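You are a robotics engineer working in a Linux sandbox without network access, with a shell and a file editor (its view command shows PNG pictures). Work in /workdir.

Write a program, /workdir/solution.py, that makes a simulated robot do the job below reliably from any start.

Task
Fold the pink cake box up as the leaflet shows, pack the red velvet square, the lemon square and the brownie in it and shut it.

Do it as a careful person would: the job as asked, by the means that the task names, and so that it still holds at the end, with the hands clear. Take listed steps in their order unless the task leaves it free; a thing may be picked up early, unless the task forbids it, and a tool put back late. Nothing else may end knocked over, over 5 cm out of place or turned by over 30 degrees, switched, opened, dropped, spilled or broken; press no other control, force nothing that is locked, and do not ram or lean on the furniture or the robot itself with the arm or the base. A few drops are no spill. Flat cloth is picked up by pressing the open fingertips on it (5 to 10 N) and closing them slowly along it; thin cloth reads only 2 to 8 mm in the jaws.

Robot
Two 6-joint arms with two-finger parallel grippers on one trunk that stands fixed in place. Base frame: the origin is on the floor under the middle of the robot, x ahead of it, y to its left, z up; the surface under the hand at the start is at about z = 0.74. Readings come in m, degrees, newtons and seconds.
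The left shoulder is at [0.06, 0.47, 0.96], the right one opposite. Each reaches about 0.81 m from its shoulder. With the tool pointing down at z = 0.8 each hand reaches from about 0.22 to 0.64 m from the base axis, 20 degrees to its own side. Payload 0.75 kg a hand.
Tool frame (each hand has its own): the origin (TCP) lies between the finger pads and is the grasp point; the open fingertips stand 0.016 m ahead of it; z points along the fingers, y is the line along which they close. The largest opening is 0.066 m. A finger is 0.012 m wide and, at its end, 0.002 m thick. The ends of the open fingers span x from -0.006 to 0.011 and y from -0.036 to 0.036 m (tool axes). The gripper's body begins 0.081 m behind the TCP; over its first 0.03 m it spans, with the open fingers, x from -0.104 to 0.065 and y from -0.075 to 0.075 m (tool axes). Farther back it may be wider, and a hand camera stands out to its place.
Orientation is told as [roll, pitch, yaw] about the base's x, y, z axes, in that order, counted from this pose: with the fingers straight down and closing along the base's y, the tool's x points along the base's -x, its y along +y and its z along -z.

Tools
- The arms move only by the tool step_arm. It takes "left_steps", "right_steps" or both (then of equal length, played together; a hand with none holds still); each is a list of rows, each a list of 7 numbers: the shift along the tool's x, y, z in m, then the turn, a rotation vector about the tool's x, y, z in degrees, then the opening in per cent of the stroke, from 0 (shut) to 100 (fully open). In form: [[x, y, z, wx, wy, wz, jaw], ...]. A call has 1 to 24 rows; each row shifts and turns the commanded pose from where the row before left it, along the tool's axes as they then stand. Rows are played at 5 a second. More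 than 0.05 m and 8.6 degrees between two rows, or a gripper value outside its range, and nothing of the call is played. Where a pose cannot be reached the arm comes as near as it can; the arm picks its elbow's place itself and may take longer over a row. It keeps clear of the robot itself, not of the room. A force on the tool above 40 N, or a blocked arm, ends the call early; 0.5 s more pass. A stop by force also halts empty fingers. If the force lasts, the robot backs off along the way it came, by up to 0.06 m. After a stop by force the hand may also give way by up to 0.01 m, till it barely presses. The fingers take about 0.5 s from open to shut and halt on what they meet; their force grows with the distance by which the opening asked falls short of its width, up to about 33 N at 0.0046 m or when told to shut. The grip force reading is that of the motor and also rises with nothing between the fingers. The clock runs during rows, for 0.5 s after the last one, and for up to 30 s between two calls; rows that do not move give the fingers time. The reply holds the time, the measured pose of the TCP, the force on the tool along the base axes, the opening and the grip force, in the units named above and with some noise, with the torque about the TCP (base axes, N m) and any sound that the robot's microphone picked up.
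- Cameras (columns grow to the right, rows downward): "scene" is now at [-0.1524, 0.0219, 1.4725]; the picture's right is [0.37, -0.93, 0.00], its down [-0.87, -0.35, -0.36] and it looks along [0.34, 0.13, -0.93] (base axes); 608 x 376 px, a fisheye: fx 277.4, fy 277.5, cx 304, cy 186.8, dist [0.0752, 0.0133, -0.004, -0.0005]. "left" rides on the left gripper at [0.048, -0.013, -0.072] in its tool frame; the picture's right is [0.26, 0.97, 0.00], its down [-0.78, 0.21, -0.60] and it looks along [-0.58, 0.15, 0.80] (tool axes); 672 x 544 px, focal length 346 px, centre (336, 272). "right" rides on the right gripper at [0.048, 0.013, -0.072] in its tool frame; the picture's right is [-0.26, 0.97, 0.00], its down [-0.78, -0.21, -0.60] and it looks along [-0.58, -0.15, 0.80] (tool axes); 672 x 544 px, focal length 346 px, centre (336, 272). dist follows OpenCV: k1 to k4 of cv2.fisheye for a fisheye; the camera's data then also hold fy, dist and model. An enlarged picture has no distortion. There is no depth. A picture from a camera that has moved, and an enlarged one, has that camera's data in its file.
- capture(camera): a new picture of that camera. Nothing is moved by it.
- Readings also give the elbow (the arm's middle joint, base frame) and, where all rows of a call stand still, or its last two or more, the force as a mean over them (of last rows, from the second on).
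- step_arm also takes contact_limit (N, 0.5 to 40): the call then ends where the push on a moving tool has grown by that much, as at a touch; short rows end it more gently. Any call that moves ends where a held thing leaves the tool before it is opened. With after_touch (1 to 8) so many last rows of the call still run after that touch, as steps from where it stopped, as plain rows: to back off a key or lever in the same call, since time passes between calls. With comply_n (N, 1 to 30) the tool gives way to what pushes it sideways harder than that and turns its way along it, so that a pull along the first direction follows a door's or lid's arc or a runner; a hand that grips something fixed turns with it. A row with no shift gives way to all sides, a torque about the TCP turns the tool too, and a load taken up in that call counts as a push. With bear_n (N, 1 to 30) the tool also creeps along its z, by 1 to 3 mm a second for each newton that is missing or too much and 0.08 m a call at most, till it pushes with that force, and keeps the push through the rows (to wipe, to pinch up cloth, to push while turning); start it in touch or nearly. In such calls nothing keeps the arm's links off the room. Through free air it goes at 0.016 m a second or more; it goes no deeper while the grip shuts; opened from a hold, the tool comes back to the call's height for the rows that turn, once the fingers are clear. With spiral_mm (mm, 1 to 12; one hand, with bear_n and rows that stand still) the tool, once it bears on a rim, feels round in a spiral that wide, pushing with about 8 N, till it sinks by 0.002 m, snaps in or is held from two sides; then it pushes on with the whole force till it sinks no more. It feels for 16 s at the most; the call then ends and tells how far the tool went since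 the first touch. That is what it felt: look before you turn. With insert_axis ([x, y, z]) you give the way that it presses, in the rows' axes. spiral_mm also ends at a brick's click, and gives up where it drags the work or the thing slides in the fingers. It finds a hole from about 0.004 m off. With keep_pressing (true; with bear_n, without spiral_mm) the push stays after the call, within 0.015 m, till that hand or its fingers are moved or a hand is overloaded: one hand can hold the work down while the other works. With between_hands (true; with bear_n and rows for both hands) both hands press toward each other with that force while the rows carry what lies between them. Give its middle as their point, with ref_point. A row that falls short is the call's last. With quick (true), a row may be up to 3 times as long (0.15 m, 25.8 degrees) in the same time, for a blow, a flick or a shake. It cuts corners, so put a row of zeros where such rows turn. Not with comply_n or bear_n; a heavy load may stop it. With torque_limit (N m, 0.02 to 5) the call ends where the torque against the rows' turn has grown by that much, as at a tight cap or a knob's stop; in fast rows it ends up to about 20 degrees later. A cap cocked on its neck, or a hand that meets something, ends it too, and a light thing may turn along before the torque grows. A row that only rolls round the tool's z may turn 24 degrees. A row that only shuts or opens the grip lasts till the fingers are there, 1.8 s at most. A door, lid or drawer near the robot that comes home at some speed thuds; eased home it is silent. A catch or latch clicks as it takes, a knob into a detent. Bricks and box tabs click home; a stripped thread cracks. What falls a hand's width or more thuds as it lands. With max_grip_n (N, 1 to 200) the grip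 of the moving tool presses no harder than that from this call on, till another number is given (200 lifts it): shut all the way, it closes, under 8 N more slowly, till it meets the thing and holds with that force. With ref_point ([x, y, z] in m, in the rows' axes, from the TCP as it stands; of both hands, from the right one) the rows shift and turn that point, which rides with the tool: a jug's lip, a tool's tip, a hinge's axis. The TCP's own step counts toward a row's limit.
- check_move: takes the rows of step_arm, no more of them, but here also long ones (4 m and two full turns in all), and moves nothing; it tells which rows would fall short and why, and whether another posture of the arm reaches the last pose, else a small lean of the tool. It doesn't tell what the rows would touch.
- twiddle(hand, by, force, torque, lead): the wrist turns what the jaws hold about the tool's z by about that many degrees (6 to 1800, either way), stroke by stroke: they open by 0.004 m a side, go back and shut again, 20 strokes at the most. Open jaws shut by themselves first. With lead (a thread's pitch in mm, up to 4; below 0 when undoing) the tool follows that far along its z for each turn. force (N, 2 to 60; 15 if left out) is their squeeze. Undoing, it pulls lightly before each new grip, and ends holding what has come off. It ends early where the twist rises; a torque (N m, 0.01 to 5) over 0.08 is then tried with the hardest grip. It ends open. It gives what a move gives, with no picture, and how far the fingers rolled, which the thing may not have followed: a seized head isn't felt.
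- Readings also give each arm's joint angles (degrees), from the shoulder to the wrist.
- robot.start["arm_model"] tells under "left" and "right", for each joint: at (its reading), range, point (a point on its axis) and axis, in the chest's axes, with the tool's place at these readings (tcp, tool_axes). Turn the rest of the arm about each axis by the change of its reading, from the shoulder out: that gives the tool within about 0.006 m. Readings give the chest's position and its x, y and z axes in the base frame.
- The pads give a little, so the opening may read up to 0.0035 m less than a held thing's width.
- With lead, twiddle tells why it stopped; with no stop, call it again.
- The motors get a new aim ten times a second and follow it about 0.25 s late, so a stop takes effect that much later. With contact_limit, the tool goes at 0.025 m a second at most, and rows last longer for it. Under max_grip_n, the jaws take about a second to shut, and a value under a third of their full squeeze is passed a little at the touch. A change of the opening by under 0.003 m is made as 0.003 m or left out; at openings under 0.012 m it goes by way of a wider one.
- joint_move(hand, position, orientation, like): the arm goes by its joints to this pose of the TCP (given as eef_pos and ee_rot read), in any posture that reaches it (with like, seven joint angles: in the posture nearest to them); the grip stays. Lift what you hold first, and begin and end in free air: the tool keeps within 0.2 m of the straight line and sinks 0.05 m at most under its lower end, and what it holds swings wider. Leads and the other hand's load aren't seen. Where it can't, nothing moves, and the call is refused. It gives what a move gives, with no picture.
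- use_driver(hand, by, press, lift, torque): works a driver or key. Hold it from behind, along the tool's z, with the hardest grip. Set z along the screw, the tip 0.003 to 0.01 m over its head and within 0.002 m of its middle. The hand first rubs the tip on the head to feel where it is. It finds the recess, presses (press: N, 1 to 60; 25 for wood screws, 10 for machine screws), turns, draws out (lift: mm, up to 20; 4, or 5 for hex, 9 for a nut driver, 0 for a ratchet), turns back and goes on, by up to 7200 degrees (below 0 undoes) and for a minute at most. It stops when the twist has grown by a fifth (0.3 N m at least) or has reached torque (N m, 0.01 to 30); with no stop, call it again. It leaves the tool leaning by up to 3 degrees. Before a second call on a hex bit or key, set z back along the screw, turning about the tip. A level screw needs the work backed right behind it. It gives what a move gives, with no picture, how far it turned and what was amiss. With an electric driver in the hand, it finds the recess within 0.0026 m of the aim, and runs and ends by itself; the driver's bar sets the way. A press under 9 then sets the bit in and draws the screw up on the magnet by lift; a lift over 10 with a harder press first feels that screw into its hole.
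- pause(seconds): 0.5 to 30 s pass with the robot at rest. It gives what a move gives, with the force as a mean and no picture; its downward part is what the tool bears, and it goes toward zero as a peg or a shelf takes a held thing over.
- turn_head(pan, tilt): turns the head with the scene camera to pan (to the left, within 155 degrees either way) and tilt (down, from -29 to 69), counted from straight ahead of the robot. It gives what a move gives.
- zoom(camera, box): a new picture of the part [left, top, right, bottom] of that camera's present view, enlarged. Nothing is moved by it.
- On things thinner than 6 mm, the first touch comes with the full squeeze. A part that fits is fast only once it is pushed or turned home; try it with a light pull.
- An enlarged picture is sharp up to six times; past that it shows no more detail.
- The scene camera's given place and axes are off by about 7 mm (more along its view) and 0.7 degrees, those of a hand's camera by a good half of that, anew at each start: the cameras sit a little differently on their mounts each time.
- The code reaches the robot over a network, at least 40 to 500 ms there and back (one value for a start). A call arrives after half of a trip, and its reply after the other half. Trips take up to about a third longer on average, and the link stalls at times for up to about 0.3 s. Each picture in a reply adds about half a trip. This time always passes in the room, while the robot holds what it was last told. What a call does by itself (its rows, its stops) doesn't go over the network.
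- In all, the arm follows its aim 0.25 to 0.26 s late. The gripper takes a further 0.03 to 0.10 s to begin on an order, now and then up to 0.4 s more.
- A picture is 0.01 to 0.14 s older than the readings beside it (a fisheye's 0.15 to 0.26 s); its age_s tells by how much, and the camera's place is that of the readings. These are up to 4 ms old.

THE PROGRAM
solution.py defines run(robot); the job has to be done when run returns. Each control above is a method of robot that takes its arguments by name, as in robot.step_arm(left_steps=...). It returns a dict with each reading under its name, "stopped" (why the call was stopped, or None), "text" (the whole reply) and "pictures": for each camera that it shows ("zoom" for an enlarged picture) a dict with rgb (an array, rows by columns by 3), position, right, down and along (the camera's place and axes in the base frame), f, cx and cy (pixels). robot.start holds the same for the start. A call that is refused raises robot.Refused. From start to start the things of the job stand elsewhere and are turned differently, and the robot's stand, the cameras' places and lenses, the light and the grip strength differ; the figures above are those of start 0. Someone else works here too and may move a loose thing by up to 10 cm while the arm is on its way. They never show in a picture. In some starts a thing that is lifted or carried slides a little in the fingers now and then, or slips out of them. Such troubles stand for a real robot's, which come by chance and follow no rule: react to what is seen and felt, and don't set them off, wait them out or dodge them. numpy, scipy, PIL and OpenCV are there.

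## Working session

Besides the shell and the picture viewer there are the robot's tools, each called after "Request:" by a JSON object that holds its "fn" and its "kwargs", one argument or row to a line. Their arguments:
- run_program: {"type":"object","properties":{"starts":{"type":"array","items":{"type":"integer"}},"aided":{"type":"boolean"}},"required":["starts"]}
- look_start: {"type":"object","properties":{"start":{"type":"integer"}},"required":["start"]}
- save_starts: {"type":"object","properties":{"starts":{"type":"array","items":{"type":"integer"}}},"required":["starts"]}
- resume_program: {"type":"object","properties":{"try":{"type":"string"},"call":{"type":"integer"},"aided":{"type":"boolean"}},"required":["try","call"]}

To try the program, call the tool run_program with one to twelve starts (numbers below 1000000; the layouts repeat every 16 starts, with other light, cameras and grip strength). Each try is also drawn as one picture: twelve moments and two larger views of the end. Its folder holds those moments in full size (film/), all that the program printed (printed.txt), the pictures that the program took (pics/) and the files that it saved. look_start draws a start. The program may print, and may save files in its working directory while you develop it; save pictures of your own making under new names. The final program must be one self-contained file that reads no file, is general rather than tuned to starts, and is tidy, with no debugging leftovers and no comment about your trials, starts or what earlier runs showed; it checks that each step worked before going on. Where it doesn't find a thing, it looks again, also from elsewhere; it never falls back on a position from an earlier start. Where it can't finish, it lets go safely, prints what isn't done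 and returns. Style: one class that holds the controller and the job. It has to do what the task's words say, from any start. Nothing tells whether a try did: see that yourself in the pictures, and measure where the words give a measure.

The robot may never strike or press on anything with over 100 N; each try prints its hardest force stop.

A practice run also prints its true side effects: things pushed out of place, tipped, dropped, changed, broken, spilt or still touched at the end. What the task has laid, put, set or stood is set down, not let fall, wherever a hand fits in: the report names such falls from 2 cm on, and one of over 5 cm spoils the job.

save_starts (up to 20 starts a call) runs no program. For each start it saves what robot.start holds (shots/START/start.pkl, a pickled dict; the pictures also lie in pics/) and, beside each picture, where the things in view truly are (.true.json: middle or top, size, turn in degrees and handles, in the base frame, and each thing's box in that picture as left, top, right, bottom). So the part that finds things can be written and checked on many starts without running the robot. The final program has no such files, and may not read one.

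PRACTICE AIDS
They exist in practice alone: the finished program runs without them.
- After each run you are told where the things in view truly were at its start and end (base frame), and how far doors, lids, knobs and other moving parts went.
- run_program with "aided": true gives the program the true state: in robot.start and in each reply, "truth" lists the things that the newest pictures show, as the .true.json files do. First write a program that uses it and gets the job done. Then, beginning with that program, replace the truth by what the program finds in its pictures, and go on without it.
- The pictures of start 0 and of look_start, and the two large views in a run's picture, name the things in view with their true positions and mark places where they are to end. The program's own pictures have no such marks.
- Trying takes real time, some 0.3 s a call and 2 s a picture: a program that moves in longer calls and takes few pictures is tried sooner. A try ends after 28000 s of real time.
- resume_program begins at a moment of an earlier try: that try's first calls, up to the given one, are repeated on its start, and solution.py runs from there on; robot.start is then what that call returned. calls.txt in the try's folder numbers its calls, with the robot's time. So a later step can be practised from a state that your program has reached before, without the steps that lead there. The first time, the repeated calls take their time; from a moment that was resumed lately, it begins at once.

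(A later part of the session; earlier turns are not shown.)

```bash
cd /workdir && cat dev/steps.py | head -170
```

```text
UP=np.array([0,0,1.]); FREE=np.zeros(6)
def vec(s,h,v): return s.Rb@(np.asarray(v,float)*[1,SIDE[h],1])
def prise(s,h,edge,w,span,top,side=0,flip=1,N=18,grip=14,lift=6,show=None):
    """one finger bears on the card by the crease, the other squeezes the free edge, and the hand rolls over"""
    w=np.array([*w,0.]); ax=vec(s,h,w); hinge=np.cross(ax,UP); c=np.array([*edge,2.8])-w*(span-2)
    t=np.cross(w,UP); R1=s.ori(h,t[:2]*side,y=w*flip); z0=4.9*abs(sind(side))
    def W(th,z,op,jaw,N,f):
        R=expm(hinge*np.radians(th))@R1; y=expm(hinge*np.radians(th))@ax; p=s.B(*((c+[0,0,z+z0])*[1,SIDE[h],1]))+y*op/2000
        n=np.cross(hinge,y); Fi=-N*UP-f*n; return (p,R,jaw,np.r_[Fi+f*n,np.cross(y*op/2000,f*n-Fi)])
    jaw=span/.66; th0=-np.degrees(np.arcsin(2.8/span))
    s.fly(z=70,**{h:W(th0,7,span,jaw,0,0)[:3]}); s.settle(h,tol=.0008)
    s.go(**{h:[W(th0,-.3,span,jaw,0,0),W(th0,-.3,span,jaw,N,-3)]},step=.002,hold=1); show and show('down')
    s.go(**{h:[W(th0,-.3,span-2,0,N,-2)]},hold=6,max_grip_n=grip); show and show('shut')
    for A in ([[4,8,12],[16,20,24],[28,32,36],[40,44,48],[52]] if show else [np.arange(4,top+1,4)]):
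        if A[0]>top: break
        s.go(**{h:[W(th0+a,0,span-2,0,N,lift*min(1,a/15)) for a in A]},ang=2); show and show(A[0])
    s.go(**{h:[W(th0+a,0,span-2,0,N*k,0) for a,k in((top*.7,.8),(top*.3,.5))]+[W(th0+top*.3,1,span,jaw,0,0),W(th0+top*.3,3,span,100,0,0),W(th0+top*.3,40,span,100,0,0)]},step=.01,ang=3); show and show('off')
def pinto(s,h,u,v,lean,F=16,**axis): s.press(F=F,**{h:(u,v,s.ori(h,lean,**axis),0)})
def onpanel(s,h,name,p,ang,R=None):
    Q,t=poses(ang)[name]; M=np.diag([1.,SIDE[h],1]); return s.B(*(M@(Q@p+t))),s.Rb@M@Q@R@M
def wrench(s,h,F): return np.r_[vec(s,h,F),0,0,0]
def unpin(s,o,*moves):
    a=s.arm[o]; p,R=s.aim(o); s.go(**{o:[(p,R,a.jaw,FREE)]},hold=1); s.go(**{o:[(p+vec(s,o,m)/1000,R) for m in moves]})
def backwall(s,h,top=148,show=None):
    o=HANDS[h=='left']; pinto(s,o,4,-20,(-28,20),F=18,y=(1,0,0))
    def G(th,load=1):
        e=np.interp(th,[10,30,60,90,150],[53,42,28,12,-30]); k=np.interp(th,[10,60,110,150],[8,32,32,22])
        F=[np.interp(th,[5,20,60,75,90,105,125,150],f) for f in([0,-1.5,-4.5,-4.5,-3.5,-2,-1,0],[0,4,0,-5,-11,-12,-10,-8])]
        p,R=onpanel(s,h,'Lwing',np.array([140,119,1.4]),dict(back=th,lid=np.interp(th,[0,20,110,150],[0,5,6,12])*load,Lwing=e),frame((-sind(k),-cosd(k),0),(0,0,1)))
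        return p,R,0,wrench(s,h,(F[0],0,F[1]))*load
    R=s.ori(h,(0,46),y=(0,0,1)); W=lambda u,v,z,F=0:s.W(h,(u,v,z),R,70,(0,0,-1))+(np.r_[0,0,-F,0,0,0],)
    s.fly(z=70,**{h:W(150,156,7)[:3]}); s.settle(h)
    s.go(**{h:[W(150,155,0),W(150,153,0,3),W(150,136,0,3),W(148,130,8),W(144,124,20),W(142,116,20)]},step=.003,hold=1)
    s.go(**{h:[G(10,0)]},step=.003,hold=5,max_grip_n=20); show and show('grip')
    s.go(**{h:[G(a) for a in(15,20,30,40,50,60,70,80,90)]},step=.008,ang=4,hold=1); show and show(90)
    unpin(s,o,(-3,2,6),(-34,25,70),(-34,230,80)); show and show('unpin')
    s.go(**{h:[G(a) for a in np.linspace(98,top,8)]},step=.008,ang=4,hold=1); show and show(top)
    s.go(**{h:[G(a,max(.15,(a-95)/(top-95))) for a in np.linspace(top-8,96,7)]},step=.008,ang=4,hold=1); show and show('back')
    p,R=s.aim(h); s.go(**{h:[(p,R,100,FREE)]},hold=3); s.go(**{h:[(p-R[:,2]*.08,R)]}); show and show('off')
def rollwall(s,h,a0,top,V=70,side=14,show=None):
    """pinch the front wall and roll it about its crease"""
    def Rl(l): return expm(vec(s,h,(0,1,0))*SIDE[h]*np.radians(l))@s.ori(h,(0,side),y=(1,0,0))
    l0=max(-14,a0-90); E=np.array([-44-58*cosd(a0),1.4+58*sind(a0)]); up=np.array([sind(l0),cosd(l0)]); y=np.array([cosd(l0),-sind(l0)])
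    depth=min(26,(E[1]-3)/up[1]); tip=E-up*depth-y*4; W=lambda p,jaw,l=l0,F=(0,0,0),M=0:(s.B(p[0],V*SIDE[h],p[1]),Rl(l),jaw,np.r_[vec(s,h,F),vec(s,h,(0,1,0))*SIDE[h]*M])
    s.fly(z=90,**{h:W(tip+y*28+up*(depth+12),100)[:3]}); s.go(**{h:[W(tip+y*28,100)]},step=.008,hold=1); show and show('in')
    r=58-depth; P=lambda th:np.array([-44-r*cosd(th),1.4+r*sind(th)]); t0=90+l0-5
    s.go(**{h:[W(P(t0),0)]},step=.005,hold=5,max_grip_n=25); show and show('grip')
    def G(th,k=1):
        l=min(46,th-90+6*k); op=np.interp(th,[128,135,150],[0,9,16]); q=np.interp(th,[100,130],[0,1]); y=np.array([cosd(l),-sind(l)])
        return W(P(th)+y*(op/2-1.4)*(op>0),op/.66,l,(2*k,0,-(10+5*q)*max(k,.3)),.3*k*(1-q))
    for A in np.array_split(np.arange(t0,top+1,5),4):
        s.go(**{h:[G(a) for a in A]},ang=3,hold=1); show and show('%d'%A[-1])
    end=.63*(top-15); s.go(**{h:[G(a,(a-end)/(top-end)) for a in np.linspace(top,end,8)]},ang=4,hold=1); show and show('back')
    p,R=s.aim(h); s.go(**{h:[(p,R,50,FREE)]},hold=2); s.go(**{h:[(p-R[:,2]*.07,R)]}); show and show('off')
def ear(s,h,front,top=135,show=None):
    g=-1 if front else 1; wall='front' if front else 'back'; th=s.ang[wall]
    def G(e,r=29,gap=0,z=18):
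        Q,t=poses({wall:th+6*cosd(e)*(gap==0)})[wall]; R=s.ori(h,(np.interp(e,[0,70,150],[6,6,10] if front else [12,0,-8]),42),x=(-1,0,0))
        n=Q@[0,-sind(e),cosd(e)]; p=Q@(np.array([g*(44+z),105+r*cosd(e),1.4+r*sind(e)]))+t-n*(1.4+gap)
        return s.W(h,p,R,0,n*[1,1,0])+(wrench(s,h,n*2.5*(gap==0)*min(1,e/15)),)
    s.fly(z=70,**{h:G(0,56,20)[:3]}); s.go(**{h:[G(0,29,16)]},step=.01); show and show('at')
    for A in((0,15,30,45),(60,75,90),(105,120,top)):
        s.go(**{h:[G(a) for a in A]},step=.005,hold=1); show and show(A[-1])
    s.go(**{h:[G(a)[:3]+(FREE,) for a in(120,105,90,75)]+[G(65,29,8),G(65,45,45)]},step=.008); show and show('off')
def home(s,*hands):
    for h in hands: s.arm[h].force=FREE
    s.fly(z=90,**{h:s.W(h,(-20,270,130),s.ori(h,(5,10),x=(-1,0,0)),s.arm[h].jaw) for h in hands})
def hold(s,o,v=52,F=16,jaw=100):
    """both fingertips bear on the floor between the standing walls"""
    W=lambda z,v=v:s.W(o,(2-.25*z,v,z),s.ori(o,(-16,0),x=(1,.6*(v>200),0)),jaw)
    s.fly(z=90,**{o:W(85,230)}); s.go(**{o:[W(85),W(14)]},step=.02,hold=1); s.settle(o,tol=.002); s.go(**{o:[W(3.5),W(3.5)+(np.r_[0,0,-F,0,0,0],)]},step=.004,hold=2)
    return lambda:s.go(**{o:[W(4)+(FREE,),W(20),W(85),W(85,230)]},step=.02)
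def edgelift(s,h,top=50,show=None):
    R=s.ori(h,(0,14),x=(-1,0,0)); W=lambda v,z,F=(0,0,0):s.W(h,(-20,v,z),R,60,(0,-1,0),1)+(wrench(s,h,F),)
    s.fly(z=70,**{h:W(234,8)[:3]}); s.settle(h)
    s.go(**{h:[W(233,0),W(232,0,(0,0,-2)),W(227,0,(0,-2,-2)),W(227,0,(0,-7,0))]},step=.003,hold=1); show and show('in')
    for A in np.array_split(np.arange(3,top+1,3),3):
        s.go(**{h:[W(108+119*cosd(a),119*sind(a)-a*.05,(0,-6*cosd(a)-1.5*sind(a),1.5*cosd(a)-3*sind(a))) for a in A]},step=.005); show and show(A[-1])
    s.go(**{h:[W(108+119*cosd(a),119*sind(a)-4) for a in(35,25)]+[W(240,40),W(240,70)]},step=.015); show and show('off')
def sidewall(s,h,a0,show=None):
    def G(a,b,gap=0,r=36):
        Q,t=poses(dict(Louter=a,Ltop=b/2,Linner=b/2))['Linner']; p=Q@[0,173+r,-gap]+t; n=Q[:,2]
        l=np.interp(b,[12,90,130,170],[36,28,16,4]); R=s.ori(h,(np.interp(b,[110,170],[0,-14]),l),x=(-1,0,0)); l=np.radians(l)
        op=(b>20)*min(66,(np.interp(b,[30,60,90,120,180],[132,122,113,111,110])-p[1])/np.cos(l)); k=np.interp(b,[50,130],[2.2,0])
        y=R[:,1]*np.sign(R[:,1]@vec(s,h,(0,1,0))); return (s.B(*(p*[1,SIDE[h],1]))+y*(op/2+k)/1000,R,op/.66,wrench(s,h,n*(gap==0)*np.interp(b,[12,25,110,150],[1.5,3,3,1])))
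    s.fly(z=70,**{h:G(a0,0,14,68)[:3]}); s.settle(h); s.go(**{h:[G(a0,0,12,44),G(a0,0,1,44)]},step=.008); show and show('under')
    for A in([(a,12,0,np.interp(a,[a0,70],[44,36])) for a in np.linspace(a0+10,60,4)],[(75,12),(90,12)],[(92,b) for b in(21,30,45,60)],[(92,b) for b in(75,90)],[(91,b) for b in(105,120)],[(90,b) for b in(135,150)],[(90,b) for b in(165,180)]):
        s.go(**{h:[G(*a) for a in A]},step=.006,hold=1); show and show('%d,%d'%A[-1][:2])
    p,R=s.aim(h); s.go(**{h:[(p,R,0,FREE)]},hold=6,max_grip_n=20); show and show('squeeze')
    s.go(**{h:[(p,R,30)]},hold=3); show and show('open'); s.lift(h,z=60); show and show('off')
def seat(s,h,F=14):
    R=s.ori(h,(-10,0),x=(0,1,0)); W=lambda z,F=0:s.W(h,(0,101,z),R,0)+(np.r_[0,0,-F,0,0,0],)
    s.fly(z=90,**{h:W(75)[:3]}); s.settle(h); s.go(**{h:[W(64),W(60,F)]},step=.002,hold=3); s.go(**{h:[W(62),W(90)]},step=.01)
def pushwall(s,h,front,to=93,show=None):
    g=-1 if front else 1; a0=s.ang['front' if front else 'back']; R=s.ori(h,(0,22),x=(-1,0,0))
    def G(a,gap=0,F=0):
        n=np.array([-g*sind(a),0,cosd(a)]); return s.W(h,np.array([g*(44+45*cosd(a)),65,1.4+45*sind(a)])-n*(1.4+gap),R,0,n*[1,1,0])+(wrench(s,h,n*F),)
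    s.fly(z=90,**{h:G(a0,24)[:3]}); s.go(**{h:[G(a0,0),G(a0+10,0,3),G(to,0,6)]},step=.004,hold=2); show('pushed')
    s.go(**{h:[G(80,0),G(a0,24)]},step=.005); show('off'); s.lift(h,z=50)
def scoop(s,h,top=80,show=None):
    W=lambda v,z,l=38,F=(0,0,0):s.W(h,(-8,v,z),s.ori(h,(6,l),x=(-1,0,0)),100,(0,0,-1))+(wrench(s,h,F),)
    s.fly(z=70,**{h:W(238,6)[:3]}); s.settle(h,tol=.0007)
    s.go(**{h:[W(232,3),W(224,3,F=(0,-1,0))]},step=.003,hold=1); show and show('224'); s.go(**{h:[W(222,8,F=(0,-2,1)),W(218,18,F=(0,-2,2))]},step=.003); show and show('under')
    for A in np.array_split(np.arange(14,top+1,6),2):
        s.go(**{h:[W(108+np.interp(a,[10,40],[109,102])*cosd(a),np.interp(a,[10,40],[109,102])*sind(a),np.interp(a,[0,30,80],[38,44,34]),(0,-2*sind(a),2*cosd(a))) for a in A]},step=.006,hold=1); show and show(A[-1])
    s.go(**{h:[W(108+102*cosd(a),102*sind(a),38) for a in(60,45,30)]+[W(250,70,38)]},step=.015); show and show('off')
def curl(s,h,top=70,show=None):
    W=lambda v,z,F=(0,0,0),l=12:s.W(h,(-20,v,z),s.ori(h,(0,l),x=(-1,0,0)),70,(0,-1,0),1)+(wrench(s,h,F),)
    A=lambda a,d,N:W(173+54.6*cosd(a)-d*.3*np.clip((72-a)/50,0,1),max(0,54.6*sind(a)-d),(0,-N*cosd(a)-2.5*sind(a),2.5*cosd(a)*min(1,a/10)-N*sind(a)))
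    s.fly(z=70,**{h:W(233,8)[:3]}); s.settle(h)
    s.go(**{h:[W(232,0),W(231,0,(0,0,-2)),W(227,0,(0,-2,-2)),W(227,0,(0,-7,0))]},step=.003,hold=1); show and show('in')
    s.go(**{h:[A(a,.5,7) for a in range(3,28,3)]},step=.005); show and show(27)
    s.go(**{h:[A(15,0,0),W(233,8),W(232,1)]},step=.005); show and show('again')
    for B in np.array_split(np.arange(8,top+1,4),2):
        s.go(**{h:[A(a,6,np.interp(a,[20,60],[7,2])) for a in B]},step=.005); show and show(B[-1])
    s.go(**{h:[A(a,6,0)[:3]+(FREE,) for a in(55,40)]+[W(235,30)]},step=.01); show and show('off')
def chain(a,t,i,r,gap=0):
    Q,o=poses(dict(Louter=a,Ltop=t,Linner=i))['Linner']; return Q@[0,173+r,-gap]+o,Q[:,2]
def scoop(s,h,top=70,show=None):
    def G(a,t,i,r,gap=0,F=2):
        p,n=chain(a,t,i,r,gap); return s.W(h,p,s.ori(h,(6,40),x=(-1,0,0)),100,(0,-1,0),1)+(wrench(s,h,n*F),)
    s.fly(z=70,**{h:G(0,0,20,72,0,0)[:3]}); s.go(**{h:[G(0,0,12,45,0,0),G(0,0,30,22,0,0)]},step=.005); show and show('under')
    for A in np.array_split(np.arange(0,top+1,7),2):
        s.go(**{h:[G(a,6,np.interp(a,[0,15],[42,48]),20) for a in A]},step=.006,hold=1); show and show(A[-1])
    s.go(**{h:[G(a,0,i,20,0,0) for a,i in((55,42),(35,38))]+[G(25,0,30,30,12,0),G(25,0,30,50,25,0)]},step=.012); show and show('off')
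def sidewall(s,h,a0,i0,show=None):
    def G(a,t,i,r,gap=0,F=3):
        p,n=chain(a,t,i,r,gap); phi=a+t+i
        l=np.interp(phi,[100,180,220,260],[36,28,16,4]); R=s.ori(h,(np.interp(phi,[200,260],[0,-14]),l),x=(-1,0,0)); l=np.radians(l)
        op=np.clip((np.interp(phi,[110,150,180,230,250,270],[120,128,124,120,113,110])-p[1])/np.cos(l),0,66)*(phi>115); k=np.interp(phi,[140,220],[2.2,0])
        y=R[:,1]*np.sign(R[:,1]@vec(s,h,(0,1,0))); return (s.B(*(p*[1,SIDE[h],1]))+y*(op/2+k)/1000,R,op/.66,wrench(s,h,n*F*(gap==0)))
    s.fly(z=70,**{h:G(a0,0,i0,68,14)[:3]}); s.go(**{h:[G(a0,0,i0,42,12),G(a0,0,i0,42,1)]},step=.008)
    for A in([(a0+10,4,i0+3,42,0,1),(55,6,18,40,0,2),(70,8,20,40),(88,10,22,40)],[(90,22,32,42),(90,35,35,43),(86,50,40,44)],[(82,62,45,45),(80,72,52,46)],[(80,78,60,47),(84,82,68,48)],[(88,85,78,49,0,1)]):
        s.go(**{h:[G(*a) for a in A]},step=.006,hold=1); show and show('%d,%d,%d'%A[-1][:3])
    s.go(**{h:[G(90,85,95,49,0,0)[:2]+(0,FREE)]},step=.003,hold=6,max_grip_n=200); show and show('squeeze %.4f %.0f'%(s.last[h+'_opening'],s.last[h+'_grip_force']))
    p,R=s.aim(h); s.go(**{h:[(p,R,30)]},hold=3); show and show('open'); s.lift(h,z=70); show and show('off')
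def twist(s,h,name,p,R,stages,depth=25,grip=25,jaw=60,z=150,show=None):
    """pinch a panel at p and carry it through stages (angles, lag, force, moment)"""
    par,_,axis,_=PANELS[name]; p=np.array([*p,1.4]); M=np.diag([1.,SIDE[h],1])
    def G(ang,lag=0,F=(0,0,0),m=0,back=0,jaw=0):
        A=dict(s.ang,**ang); P,Q=onpanel(s,h,name,p-R[:,2]*back,A,R); w=s.Rb@M@poses(A)[name][0]@[*axis,0]*SIDE[h]
        return P,expm(w*np.radians(lag))@Q,jaw,np.r_[vec(s,h,F),w*m]
    s.fly(z=z,**{h:G({},back=depth+14,jaw=jaw)[:3]}); s.go(**{h:[G({},jaw=jaw)]},step=.01,hold=1); s.settle(h,n=2)
    s.go(**{h:[G({})]},hold=5,max_grip_n=grip); show and show('grip')
    for S in stages:
        s.go(**{h:[G(*a) for a in S]},step=.008,ang=4,hold=1); show and show(str(S[-1][0]))
    p,R=s.aim(h); s.go(**{h:[(p,R,40,FREE)]},hold=2); s.go(**{h:[(p-R[:,2]*(depth+20)/1000,R)]}); show and show('off')
def standfront(s,h,show=None):
    a=s.ang['front']; D=(0,0,-7)
    twist(s,h,'front',(-77,45),frame((cosd(12),-sind(12),0),(0,0,1)),[[(dict(front=a+5),3,(0,0,-3),.1),(dict(front=80),6,D,.2),(dict(front=92),9,D,.35)],[(dict(front=90),0,(0,0,-3),0)]],show=show)
def standback(s,h,show=None):
    a=s.ang['back']
    twist(s,h,'flap',(216,30),frame((-cosd(25),-sind(25),0),(0,0,1)),[[(dict(back=a+5),0,(-1,0,-2)),(dict(back=82,lid=2),0,(-1.5,0,-7)),(dict(back=92,lid=5),0,(-2,0,-8))],[(dict(back=90,lid=0),0,(0,0,-2))]],z=215,show=show)
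def wingroll(s,h,top=140,show=None):
    e=s.ang['LR'[h=='right']+'wing']; s.ang['Lwing'],keep=e,s.ang['Lwing']; D=(0,0,-5); end=.63*(top-15)
    twist(s,h,'Lwing',(150,125),frame((-cosd(22),-sind(22),0),(0,0,1)),[[(dict(Lwing=a),8,D,.15) for a in A] for A in np.array_split(np.linspace(e+10,top,14),2)]+[[(dict(Lwing=a),8*k,(0,0,-2-3*k),.15*k) for k in(.75,.5,.25,0) for a in[end+k*(top-end)]]],z=215,show=show)
def flaproll(s,h,top=90,show=None):
    D=(1,0,-7); end=.63*(top-15)
    twist(s,h,'flap',(214,20),frame((-cosd(15),-sind(15),0),(0,0,1)),[[(dict(flap=a,lid=3),min(9,a),D,.35*min(1,a/20)) for a in A] for A in np.array_split(np.linspace(6,top,12),2)]+[[(dict(flap=end+k*(top-end)),9*k,(0,0,-2-5*k),.35*k) for k in(.75,.5,.25,0)]],z=215,show=show)
def crimp(s,h,name,a0,at,lean,r=42,flip=1,M=.3,z=215,show=None):
    """fold a lid panel flat: one finger sweeps it round, the other backs the lid"""
    _,c,axis,_=PANELS[name]; axis=np.array([*axis,0.]); out=np.cross(axis,UP); c=np.array([*c,1.4])+np.abs(axis)*at; R=frame(-out*cosd(lean)-np.abs(axis)*sind(lean),(0,0,flip))
    def G(a,gap=0,load=1):
        n=-out*sind(a)+UP*cosd(a); p=c+r*(out*cosd(a)+UP*sind(a))-n*(1.4+gap)-UP*np.interp(a,[60,100],[2.2,0]); rear=np.interp(a,[100,125,165],[-8,-4,0]); op=np.clip(p[2]-rear,0,66)
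        P,Q=onpanel(s,h,'lid',p-UP*op/2,s.ang,R); f=poses(s.ang)['lid'][0]@(n*[1,1,a<90])*M*1000/r*load*(gap==0)*min(1,(a-a0)/40); return P,Q,op/.66,wrench(s,h,f)
    s.fly(z=z,**{h:G(a0,22)[:3]}); s.go(**{h:[G(a0,1)]},step=.008); s.settle(h,n=2); show and show('at')
    for A in np.array_split(np.linspace(a0+8,172,12),3):
        s.go(**{h:[G(a) for a in A]},step=.006,hold=1,max_grip_n=200); show and show('%d'%A[-1])
    p,Q=s.aim(h); s.go(**{h:[(p,Q,0,FREE)]},hold=5); show and show('flat %.4f'%s.last[h+'_opening'])
    s.go(**{h:[G(a,0,0) for a in(160,145,130,115,100)]+[G(95,30)]},step=.008); show and show('off')
```

```bash
cd /workdir && cat dev/steps.py | tail -n +171
```

```text
def carry(s,h,name,p,R,ang,lag=0,F=(0,0,0),m=0,back=0,jaw=0):
    par,_,axis,_=PANELS[name]; M=np.diag([1.,SIDE[h],1]); A=dict(s.ang,**ang)
    P,Q=onpanel(s,h,name,np.array([*p,1.4])-R[:,2]*back,A,R); w=s.Rb@M@poses(A)[name][0]@[*axis,0]*SIDE[h]
    return P,expm(w*np.radians(lag))@Q,jaw,np.r_[vec(s,h,F),w*m]
def each(f): return {h:f(h) for h in HANDS}
def letgo(s,d=60,jaw=22):
    A=each(s.aim); s.go(**each(lambda h:[(*A[h],jaw,FREE)]),hold=2); s.go(**each(lambda h:[(A[h][0]-A[h][1][:,2]*d/1000,A[h][1])]))
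def wings(s,top=125,show=None):
    R=frame((-cosd(6),-sind(6),0),(0,0,1)); R=R*([1,1,1] if R[1,0]>0 else [-1,-1,1]); e={'left':s.ang['Lwing'],'right':s.ang['Rwing']}; D=(-1,0,-3); end=.63*(top-15)
    G=lambda h,a,*k,**kw:carry(s,h,'Lwing',(149,131),R,dict(Lwing=a),*k,**kw)
    s.fly(z=170,**each(lambda h:G(h,e[h],12,back=32,jaw=60)[:3])); s.go(**each(lambda h:[G(h,e[h],8,jaw=60)]),step=.01,hold=1); s.settle(*HANDS,n=2)
    s.go(**each(lambda h:[G(h,e[h],3)]),hold=5,max_grip_n=25); show and show('grip')
    s.go(**each(lambda h:[G(h,a,8,D,.15) for a in np.linspace(25,75,6)]),step=.008,ang=4,hold=1); show and show('75')
    for h in HANDS:
        s.go(**{h:[G(h,a,8,D,.15) for a in np.linspace(85,top,5)]},step=.008,ang=4,hold=1); show and show('top')
        s.go(**{h:[G(h,end+k*(top-end),8*k,D,.15*k) for k in(.75,.5,.25,0)]},step=.008,ang=4)
    letgo(s); show and show('off')
def vclose(s,show=None,r=36,lean=14):
    R=frame((-sind(lean),-cosd(lean),0),(0,0,1)); R=R*([1,1,1] if R[0,0]<0 else [-1,-1,1]); e={'left':s.ang['Lwing'],'right':s.ang['Rwing']}
    def G(h,a,gap=0,load=1):
        n=np.array([0,-sind(a),cosd(a)]); p=np.array([149,97.2+r*cosd(a),1.4+r*sind(a)])-n*(1.4+gap); op=np.clip(p[2]-np.interp(a,[100,125,165],[-8,-4,0]),0,66)
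        P,Q=onpanel(s,h,'lid',p-UP*op/2,s.ang,R); f=poses(s.ang)['lid'][0]@(n*[1,1,0])*3.5*load*(gap==0)*min(1,(a-e[h])/30); return P,Q,op/.66,wrench(s,h,f)
    def at(h,d): P,Q,j,_=G(h,e[h],1); return P-Q[:,2]*d/1000,Q,j
    s.fly(z=130,**each(lambda h:at(h,25))); s.go(**each(lambda h:[at(h,3)]),step=.008); s.settle(*HANDS,n=2); show and show('at')
    for A in np.array_split(np.linspace(62,160,11),3):
        s.go(**each(lambda h:[G(h,a) for a in A]),step=.006,hold=1,max_grip_n=200); show and show('%d'%A[-1])
    A=each(s.aim); s.go(**each(lambda h:[(*A[h],0,FREE)]),hold=5); show and show('flat %.4f'%s.last['left_opening'])
    W=each(lambda h:[])
    for b,l in((76,8),(83,12),(90,11),(89,2)):
        s.ang.update(back=b,lid=l)
        for h in HANDS: W[h].append(G(h,172)[:2]+(0,wrench(s,h,(-1,0,-6))))
    s.go(**W,step=.008,hold=1); show and show('up')
    O=lambda h,v,d:onpanel(s,h,'lid',np.array([149,v,d]),s.ang,R)
    s.go(**each(lambda h:[O(h,63,10)+(40,FREE),O(h,68,25)+(100,)]),step=.004,hold=2); show and show('open'); s.go(**each(lambda h:[O(h,135,25)]),step=.015); show and show('off')
def flap(s,top=130,k=50,show=None):
    R=frame((-cosd(k),-sind(k),0),(0,0,1)); R=R*([1,1,1] if R[0,0]>0 else [-1,-1,1]); D=(-1.5,0,-4.5); end=.63*(top-15)
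    G=lambda h,a,*k,**kw:carry(s,h,'flap',(220,72),R,dict(flap=a),*k,**kw)
    s.fly(z=190,**each(lambda h:G(h,0,back=34,jaw=60)[:3])); s.go(**each(lambda h:[G(h,0,jaw=60)]),step=.01,hold=1); s.settle(*HANDS,n=2)
    s.go(**each(lambda h:[G(h,0)]),hold=5,max_grip_n=30); show and show('grip')
    for A in np.array_split(np.linspace(6,top,15),3):
        s.go(**each(lambda h:[G(h,a,min(8,a),D,.18*min(1,a/20)) for a in A]),step=.008,ang=4,hold=1); show and show('%d'%A[-1])
    s.go(**each(lambda h:[G(h,end+q*(top-end),8*q,D,.18*q) for q in(.75,.5,.25,0)]),step=.008,ang=4); letgo(s); show and show('off')
def move(s,goal):
    W=lambda h,z,jaw,o=0:s.W(h,(0,104.5+o,z),s.ori(h,(0,8),x=(-1,0,0)),jaw)
    s.fly(z=90,**each(lambda h:W(h,75,50))); s.go(**each(lambda h:[W(h,42,50)]),step=.01,hold=1); s.settle(*HANDS,n=2); s.go(**each(lambda h:[W(h,42,0)]),hold=5,max_grip_n=15)
    b0=s.box.copy(); P=each(lambda h:[W(h,46,0)])
    for k in np.linspace(.2,1,5):
        s.box=b0+(np.array(goal)-b0)*k
        for h in HANDS: P[h].append(W(h,46,0))
    s.go(step=.01,**P); s.go(**each(lambda h:[W(h,42,0)]),hold=1); s.go(**each(lambda h:[W(h,42,50)]),hold=2); s.go(**each(lambda h:[W(h,90,50)]))
def flap(s,h,top=112,k=18,g=-1,show=None):
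    R=frame((-cosd(k),-sind(k),0),(0,0,g)); end=.63*(top-15); b0=s.ang['back']
    def G(a,load=0,b=b0,l=0,**kw): return carry(s,h,'flap',(213,45),R,dict(flap=a,back=b,lid=l),8*load,(np.interp(b,[60,90],[-3,-1])*(load>0),0,-8*(load>0)),.37*load,**kw)
    s.fly(z=200,**{h:G(0,back=36,jaw=60)[:3]}); s.go(**{h:[G(0,jaw=60)]},step=.01,hold=1); s.settle(h,n=2)
    s.go(**{h:[G(0)]},hold=5,max_grip_n=200); show and show('grip')
    for A in np.array_split(np.linspace(6,top,15),3):
        s.go(**{h:[G(a,min(1,a/20)) for a in A]},step=.008,ang=4,hold=1); show and show('%d'%A[-1])
    s.go(**{h:[G(end+q*(top-end),q+.01) for q in(.75,.5,.25,0)]},step=.008,ang=4); show and show('back')
    s.go(**{h:[G(end,.01,b,l) for b,l in((80,2),(92,8),(90,0))]},step=.008,ang=4,hold=1); show and show('up')
    p,Q=s.aim(h); s.go(**{h:[(p,Q,40,FREE)]},hold=2); s.go(**{h:[(p-Q[:,2]*.045,Q)]}); show and show('off')
def shut(s,h,g=1,show=None):
    D=lambda a:np.array([-sind(a),0,cosd(a)]); a0=s.ang['flap']
    def G(th,phi,tilt,gap=0,F=0):
        ridge=np.array([44,15,59.4])+84.2*D(th); f=ridge+26*D(th+phi)+(1.4+gap)*D(th+phi-90); y=D(tilt-90); n=D(th-90)
        op=np.clip((1.4+gap-(f-ridge)@n)/(y@n),0,64); R=expm(-vec(s,h,(0,1,0))*SIDE[h]*np.radians(tilt))@s.ori(h,(0,14),y=(g,0,0))
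        return s.B(*((f+y*op/2)*[1,SIDE[h],1])),R,op/.66,wrench(s,h,(0,0,-F))
    s.fly(z=185,**{h:G(0,a0,-5,12)[:3]}); s.settle(h,n=2); show and show('at')
    for A in([(0,a0+10,-5,0,2),(2,88,-5,0,5),(6,100,-3,0,8)],[(a,102,a*.3,0,9) for a in(15,25,35)],[(a,102,a*.33,0,9) for a in(45,55,64)]):
        s.go(**{h:[G(*a) for a in A]},step=.006,hold=1); show and show('%d'%A[-1][0])
    def P(th,tilt,jaw,F,gap=0):
        R=expm(-vec(s,h,(0,1,0))*SIDE[h]*np.radians(tilt))@s.ori(h,(0,14),y=(g,0,0)); p=np.array([44,15,59.4])+np.interp(th,[64,85],[48,66])*D(th)+(2.5+gap)*D(th-90)-D(tilt-90)*jaw*.33
        return s.B(*(p*[1,SIDE[h],1])),R,jaw,wrench(s,h,(0,0,-F))
    s.go(**{h:[P(66,8,75,8),P(72,-8,50,8),P(80,-8,20,8),P(90,-4,0,10)]},step=.005,hold=1); show and show('down')
    s.go(**{h:[P(92,-4,0,20)]},hold=3); show and show('press'); return lambda:s.go(**{h:[P(90,-4,0,0),P(90,-4,0,0,15),P(90,-4,0,0,80)]},step=.006)
def flap(s,top=118,k=70,show=None):
    R=frame((-cosd(k),-sind(k),0),(0,0,1)); D=(-1,0,-4); end=.63*(top-15)
    G=lambda h,a,*k,**kw:carry(s,h,'flap',(218,70),R,dict(flap=a),*k,**kw)
    s.fly(z=150,**each(lambda h:G(h,0,back=36,jaw=60)[:3])); s.go(**each(lambda h:[G(h,0,jaw=60)]),step=.01,hold=1); s.settle(*HANDS,n=2)
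    s.go(**each(lambda h:[G(h,0)]),hold=5,max_grip_n=30); show and show('grip')
    for A in np.array_split(np.linspace(6,top,15),3):
        s.go(**each(lambda h:[G(h,a,min(6,a),D,.18*min(1,a/20)) for a in A]),step=.008,ang=4,hold=1); show and show('%d'%A[-1])
    s.go(**each(lambda h:[G(h,end+q*(top-end),6*q,D,.18*q) for q in(.75,.5,.25,0)]),step=.008,ang=4); letgo(s); show and show('off')
def wings(s,top=100,k=55,g=-1,show=None):
    R=frame((-cosd(k),-sind(k),0),(0,0,g)); e={'left':s.ang['Lwing'],'right':s.ang['Rwing']}; D=(-1,0,-3); end=.63*(top-15)
    G=lambda h,a,*k,**kw:carry(s,h,'Lwing',(146,123),R,dict(Lwing=a),*k,**kw)
    s.fly(z=130,**each(lambda h:G(h,e[h],back=38,jaw=60)[:3])); s.go(**each(lambda h:[G(h,e[h],jaw=60)]),step=.01,hold=1); s.settle(*HANDS,n=2)
    s.go(**each(lambda h:[G(h,e[h])]),hold=5,max_grip_n=25); show and show('grip')
    for A in np.array_split(np.linspace(25,top,10),2):
        s.go(**each(lambda h:[G(h,a,6,D,.15) for a in A]),step=.008,ang=4,hold=1); show and show('%d'%A[-1])
    s.go(**each(lambda h:[G(h,end+q*(top-end),6*q,D,.15*q) for q in(.75,.5,.25,0)]),step=.008,ang=4); letgo(s); show and show('off')
def wings(s,top=104,k=44,g=-1,show=None):
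    R=frame((-cosd(k),-sind(k),0),(0,0,g)); e={'left':s.ang['Lwing'],'right':s.ang['Rwing']}; D=(-1,0,-3); end=.63*(top-15)
    G=lambda h,a,*k,**kw:carry(s,h,'Lwing',(146,126),R,dict(Lwing=a),*k,**kw)
    s.fly(z=130,**each(lambda h:G(h,e[h],back=38,jaw=60)[:3])); s.go(**each(lambda h:[G(h,e[h],jaw=60)]),step=.01,hold=1); s.settle(*HANDS,n=2)
    s.go(**each(lambda h:[G(h,e[h])]),hold=5,max_grip_n=25); show and show('grip')
    s.go(**each(lambda h:[G(h,a,5,D,.15) for a in np.linspace(25,end,4)]),step=.008,ang=4,hold=1); show and show('both')
    for h in HANDS:
        s.go(**{h:[G(h,a,5,D,.15) for a in np.linspace(end+8,top,5)]},step=.008,ang=4,hold=1); show and show('top')
        s.go(**{h:[G(h,end+q*(top-end),5*q,D,.15*q) for q in(.75,.5,.25,0)]},step=.008,ang=4)
    letgo(s); show and show('off')
def shut(s,h,g=1,V=45,show=None):
    D=lambda a:np.array([-sind(a),0,cosd(a)]); a0=s.ang['flap']; o=HANDS[h=='left']; t0=s.ang['back']+s.ang['lid']-90
    Rt=lambda tilt:expm(-vec(s,h,(0,1,0))*SIDE[h]*np.radians(tilt))@s.ori(h,(0,22),y=(g,0,0))
    def G(th,phi,tilt,gap=0,F=0):
        ridge=np.array([44,V,59.4])+84.2*D(th); f=ridge+26*D(th+phi)+(1.4+gap)*D(th+phi-90); y=D(tilt-90); n=D(th-90)
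        op=np.clip((1.4+gap-(f-ridge)@n)/(y@n),0,64)
        return s.B(*((f+y*op/2+[0,0,2])*[1,SIDE[h],1])),Rt(tilt),op/.66,wrench(s,h,(0,0,-F))
    def P(th,tilt,jaw,F,gap=0):
        p=np.array([44,V,59.4])+np.interp(th,[64,85],[48,66])*D(th)+(3.5+gap)*D(th-90)-D(tilt-90)*jaw*.33
        return s.B(*(p*[1,SIDE[h],1])),Rt(tilt),jaw,wrench(s,h,(0,0,-F))
    def Wall(a,gap=0,F=0):
        n=np.array([sind(a),0,cosd(a)]); return s.W(o,np.array([-44-45*cosd(a),60,1.4+45*sind(a)])-n*(4+gap),s.ori(o,(-2,38),x=(-1,0,0)),0,(1,0,0))+(wrench(s,o,(F,0,0)),)
    s.fly(z=185,**{h:G(t0,a0,-5,12)[:3]}); s.fly(z=90,**{o:Wall(s.ang['front'],20)[:3]}); s.settle(h,o,n=2)
    s.go(**{h:[G(t0,a0+10,-5,0,2),G(t0+2,88,-5,0,5),G(t0+4,100,-3,0,7)]},step=.006,hold=1)
    s.go(**{o:[Wall(s.ang['front'],1)]},step=.005,hold=1); show and show('wall')
    for A in([(a,104,a*.3,0,5) for a in(20,35,45)],[(a,104,a*.33,0,4) for a in(55,64)]):
        s.go(**{h:[G(*a) for a in A]},step=.006,hold=1); show and show('%d'%A[-1][0])
    s.go(**{h:[P(66,8,75,4),P(72,-8,50,5),P(80,-8,20,6),P(90,-4,0,10)]},step=.005,hold=1); show and show('down')
    s.go(**{o:[Wall(91,0,6)]},step=.003,hold=2); show and show('wall')
    s.go(**{h:[P(92,-4,0,18)]},hold=3); show and show('press'); mark(s,'d')
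    s.go(**{o:[Wall(88),Wall(85,20)]},step=.005); show and show('B off')
    s.go(**{h:[P(90,-4,0,0),P(90,-4,0,0,15),P(90,-4,0,0,80)]},step=.006); show and show('off')
def standfront(s,to=88,show=None):
    R=frame((cosd(25),-sind(25),0),(0,0,1)); a0=s.ang['front']
    G=lambda h,a,*k,**kw:carry(s,h,'front',(-79,62),R,dict(front=a),*k,**kw)
    s.fly(z=110,**each(lambda h:G(h,a0,10,back=38,jaw=45)[:3])); s.go(**each(lambda h:[G(h,a0,5,jaw=45)]),step=.01,hold=1); s.settle(*HANDS,n=2)
    s.go(**each(lambda h:[G(h,a0)]),hold=5,max_grip_n=30); show and show('grip')
    s.go(**each(lambda h:[G(h,a0+5,3,(0,0,-3),.05),G(h,to-8,5,(0,0,-5),.15),G(h,to,6,(0,0,-5),.18)]),step=.005,ang=3,hold=2); show and show('up')
    s.go(**each(lambda h:[G(h,to-3,0,(0,0,-2))])); letgo(s,45); show and show('off')
def standfront(s,h,to=88,show=None):
    R=frame((cosd(12),-sind(12),0),(0,0,1)); a0=s.ang['front']
    G=lambda a,*k,**kw:carry(s,h,'front',(-77,30),R,dict(front=a),*k,**kw)
    s.fly(z=110,**{h:G(a0,14,back=40,jaw=55)[:3]}); s.go(**{h:[G(a0,10,jaw=55)]},step=.01,hold=1); s.settle(h,n=2)
    s.go(**{h:[G(a0,4)]},hold=5,max_grip_n=200); show and show('grip')
    s.go(**{h:[G(a0+5,5,(0,0,-5),.1),G(to-8,7,(0,0,-10),.3),G(to,8,(0,0,-10),.35)]},step=.005,ang=3,hold=2); show and show('up')
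    s.go(**{h:[G(to-3,0,(0,0,-3))]}); p,Q=s.aim(h); s.go(**{h:[(p,Q,30,FREE)]},hold=2); s.go(**{h:[(p-Q[:,2]*.05,Q)]}); show and show('off')
def shut(s,V=68,L=29,r=28,show=None):
    D=lambda a:np.array([-sind(a),0,cosd(a)]); a0=s.ang['flap']; t0=s.ang['back']+s.ang['lid']-90
    Rt=lambda h,tilt:expm(-vec(s,h,(0,1,0))*SIDE[h]*np.radians(tilt))@s.ori(h,(0,L),y=(1,0,0))
    def place(h,p,tilt,op,F):
        R=Rt(h,tilt); return s.B(*(p*[1,SIDE[h],1]))-R[:,0]*.0049,R,op/.66,wrench(s,h,(F[0],0,-F[1]))
    def G(h,th,phi,tilt,gap=0,F=(0,0)):
        ridge=np.array([43,V,59.4])+84.2*D(th); f=ridge+r*D(th+phi)+(1.4+gap)*D(th+phi-90); y=D(tilt-90); n=D(th-90)
        op=np.clip((1.4+gap-(f-ridge)@n)/(y@n),0,64); return place(h,f+y*op/2,tilt,op,F)
    def P(h,th,tilt,op,F,gap=0): return place(h,np.array([43,V,59.4])+np.interp(th,[64,85],[52,68])*D(th)+(1.4+gap)*D(th-90)-D(tilt-90)*op/2,tilt,op,(0,F))
    s.fly(z=190,**each(lambda h:G(h,t0,a0,-18,12)[:3])); s.settle(*HANDS,n=2)
    for A in([(t0,a0+10,-18,0,(0,1)),(t0+3,88,-18,0,(0,3)),(t0+8,105,-14,0,(.5,4)),(t0+12,118,-8,0,(1,4))],[(a,116,a*.4-14,0,(1,4)) for a in(30,40,47)],[(54,114,6,0,(1.5,4)),(60,111,7,0,(1.5,4)),(65,108,8,0,(1,4))]):
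        s.go(**each(lambda h:[G(h,*a) for a in A]),step=.005,hold=1); show and show('%d'%A[-1][0])
    s.go(**each(lambda h:[P(h,67,2,50,3),P(h,72,-5,40,3)]),step=.005,hold=1); show and show('72')
    s.go(**each(lambda h:[P(h,80,-8,20,4),P(h,90,-4,0,5)]),step=.005,hold=1); show and show('down')
    s.go(**each(lambda h:[P(h,93,-4,0,9)]),hold=3); show and show('press')
    s.go(**each(lambda h:[P(h,91,-4,0,0),P(h,90,-4,0,0,15),P(h,90,-4,0,0,60)]),step=.006); show and show('off')
def presslid(s,F=9,show=None):
    W=lambda h,z,F=0:s.W(h,(-26,55,z),s.ori(h,(0,16),x=(-1,0,0)),0,(0,0,-1))+(wrench(s,h,(0,0,-F)),)
    s.fly(z=110,**each(lambda h:W(h,90)[:3])); s.settle(*HANDS,n=2)
    s.go(**each(lambda h:[W(h,72),W(h,58,5),W(h,57,F)]),step=.003,hold=3); show and show('press')
    s.go(**each(lambda h:[W(h,60,1),W(h,70),W(h,100)]),step=.005); show and show('off')
```

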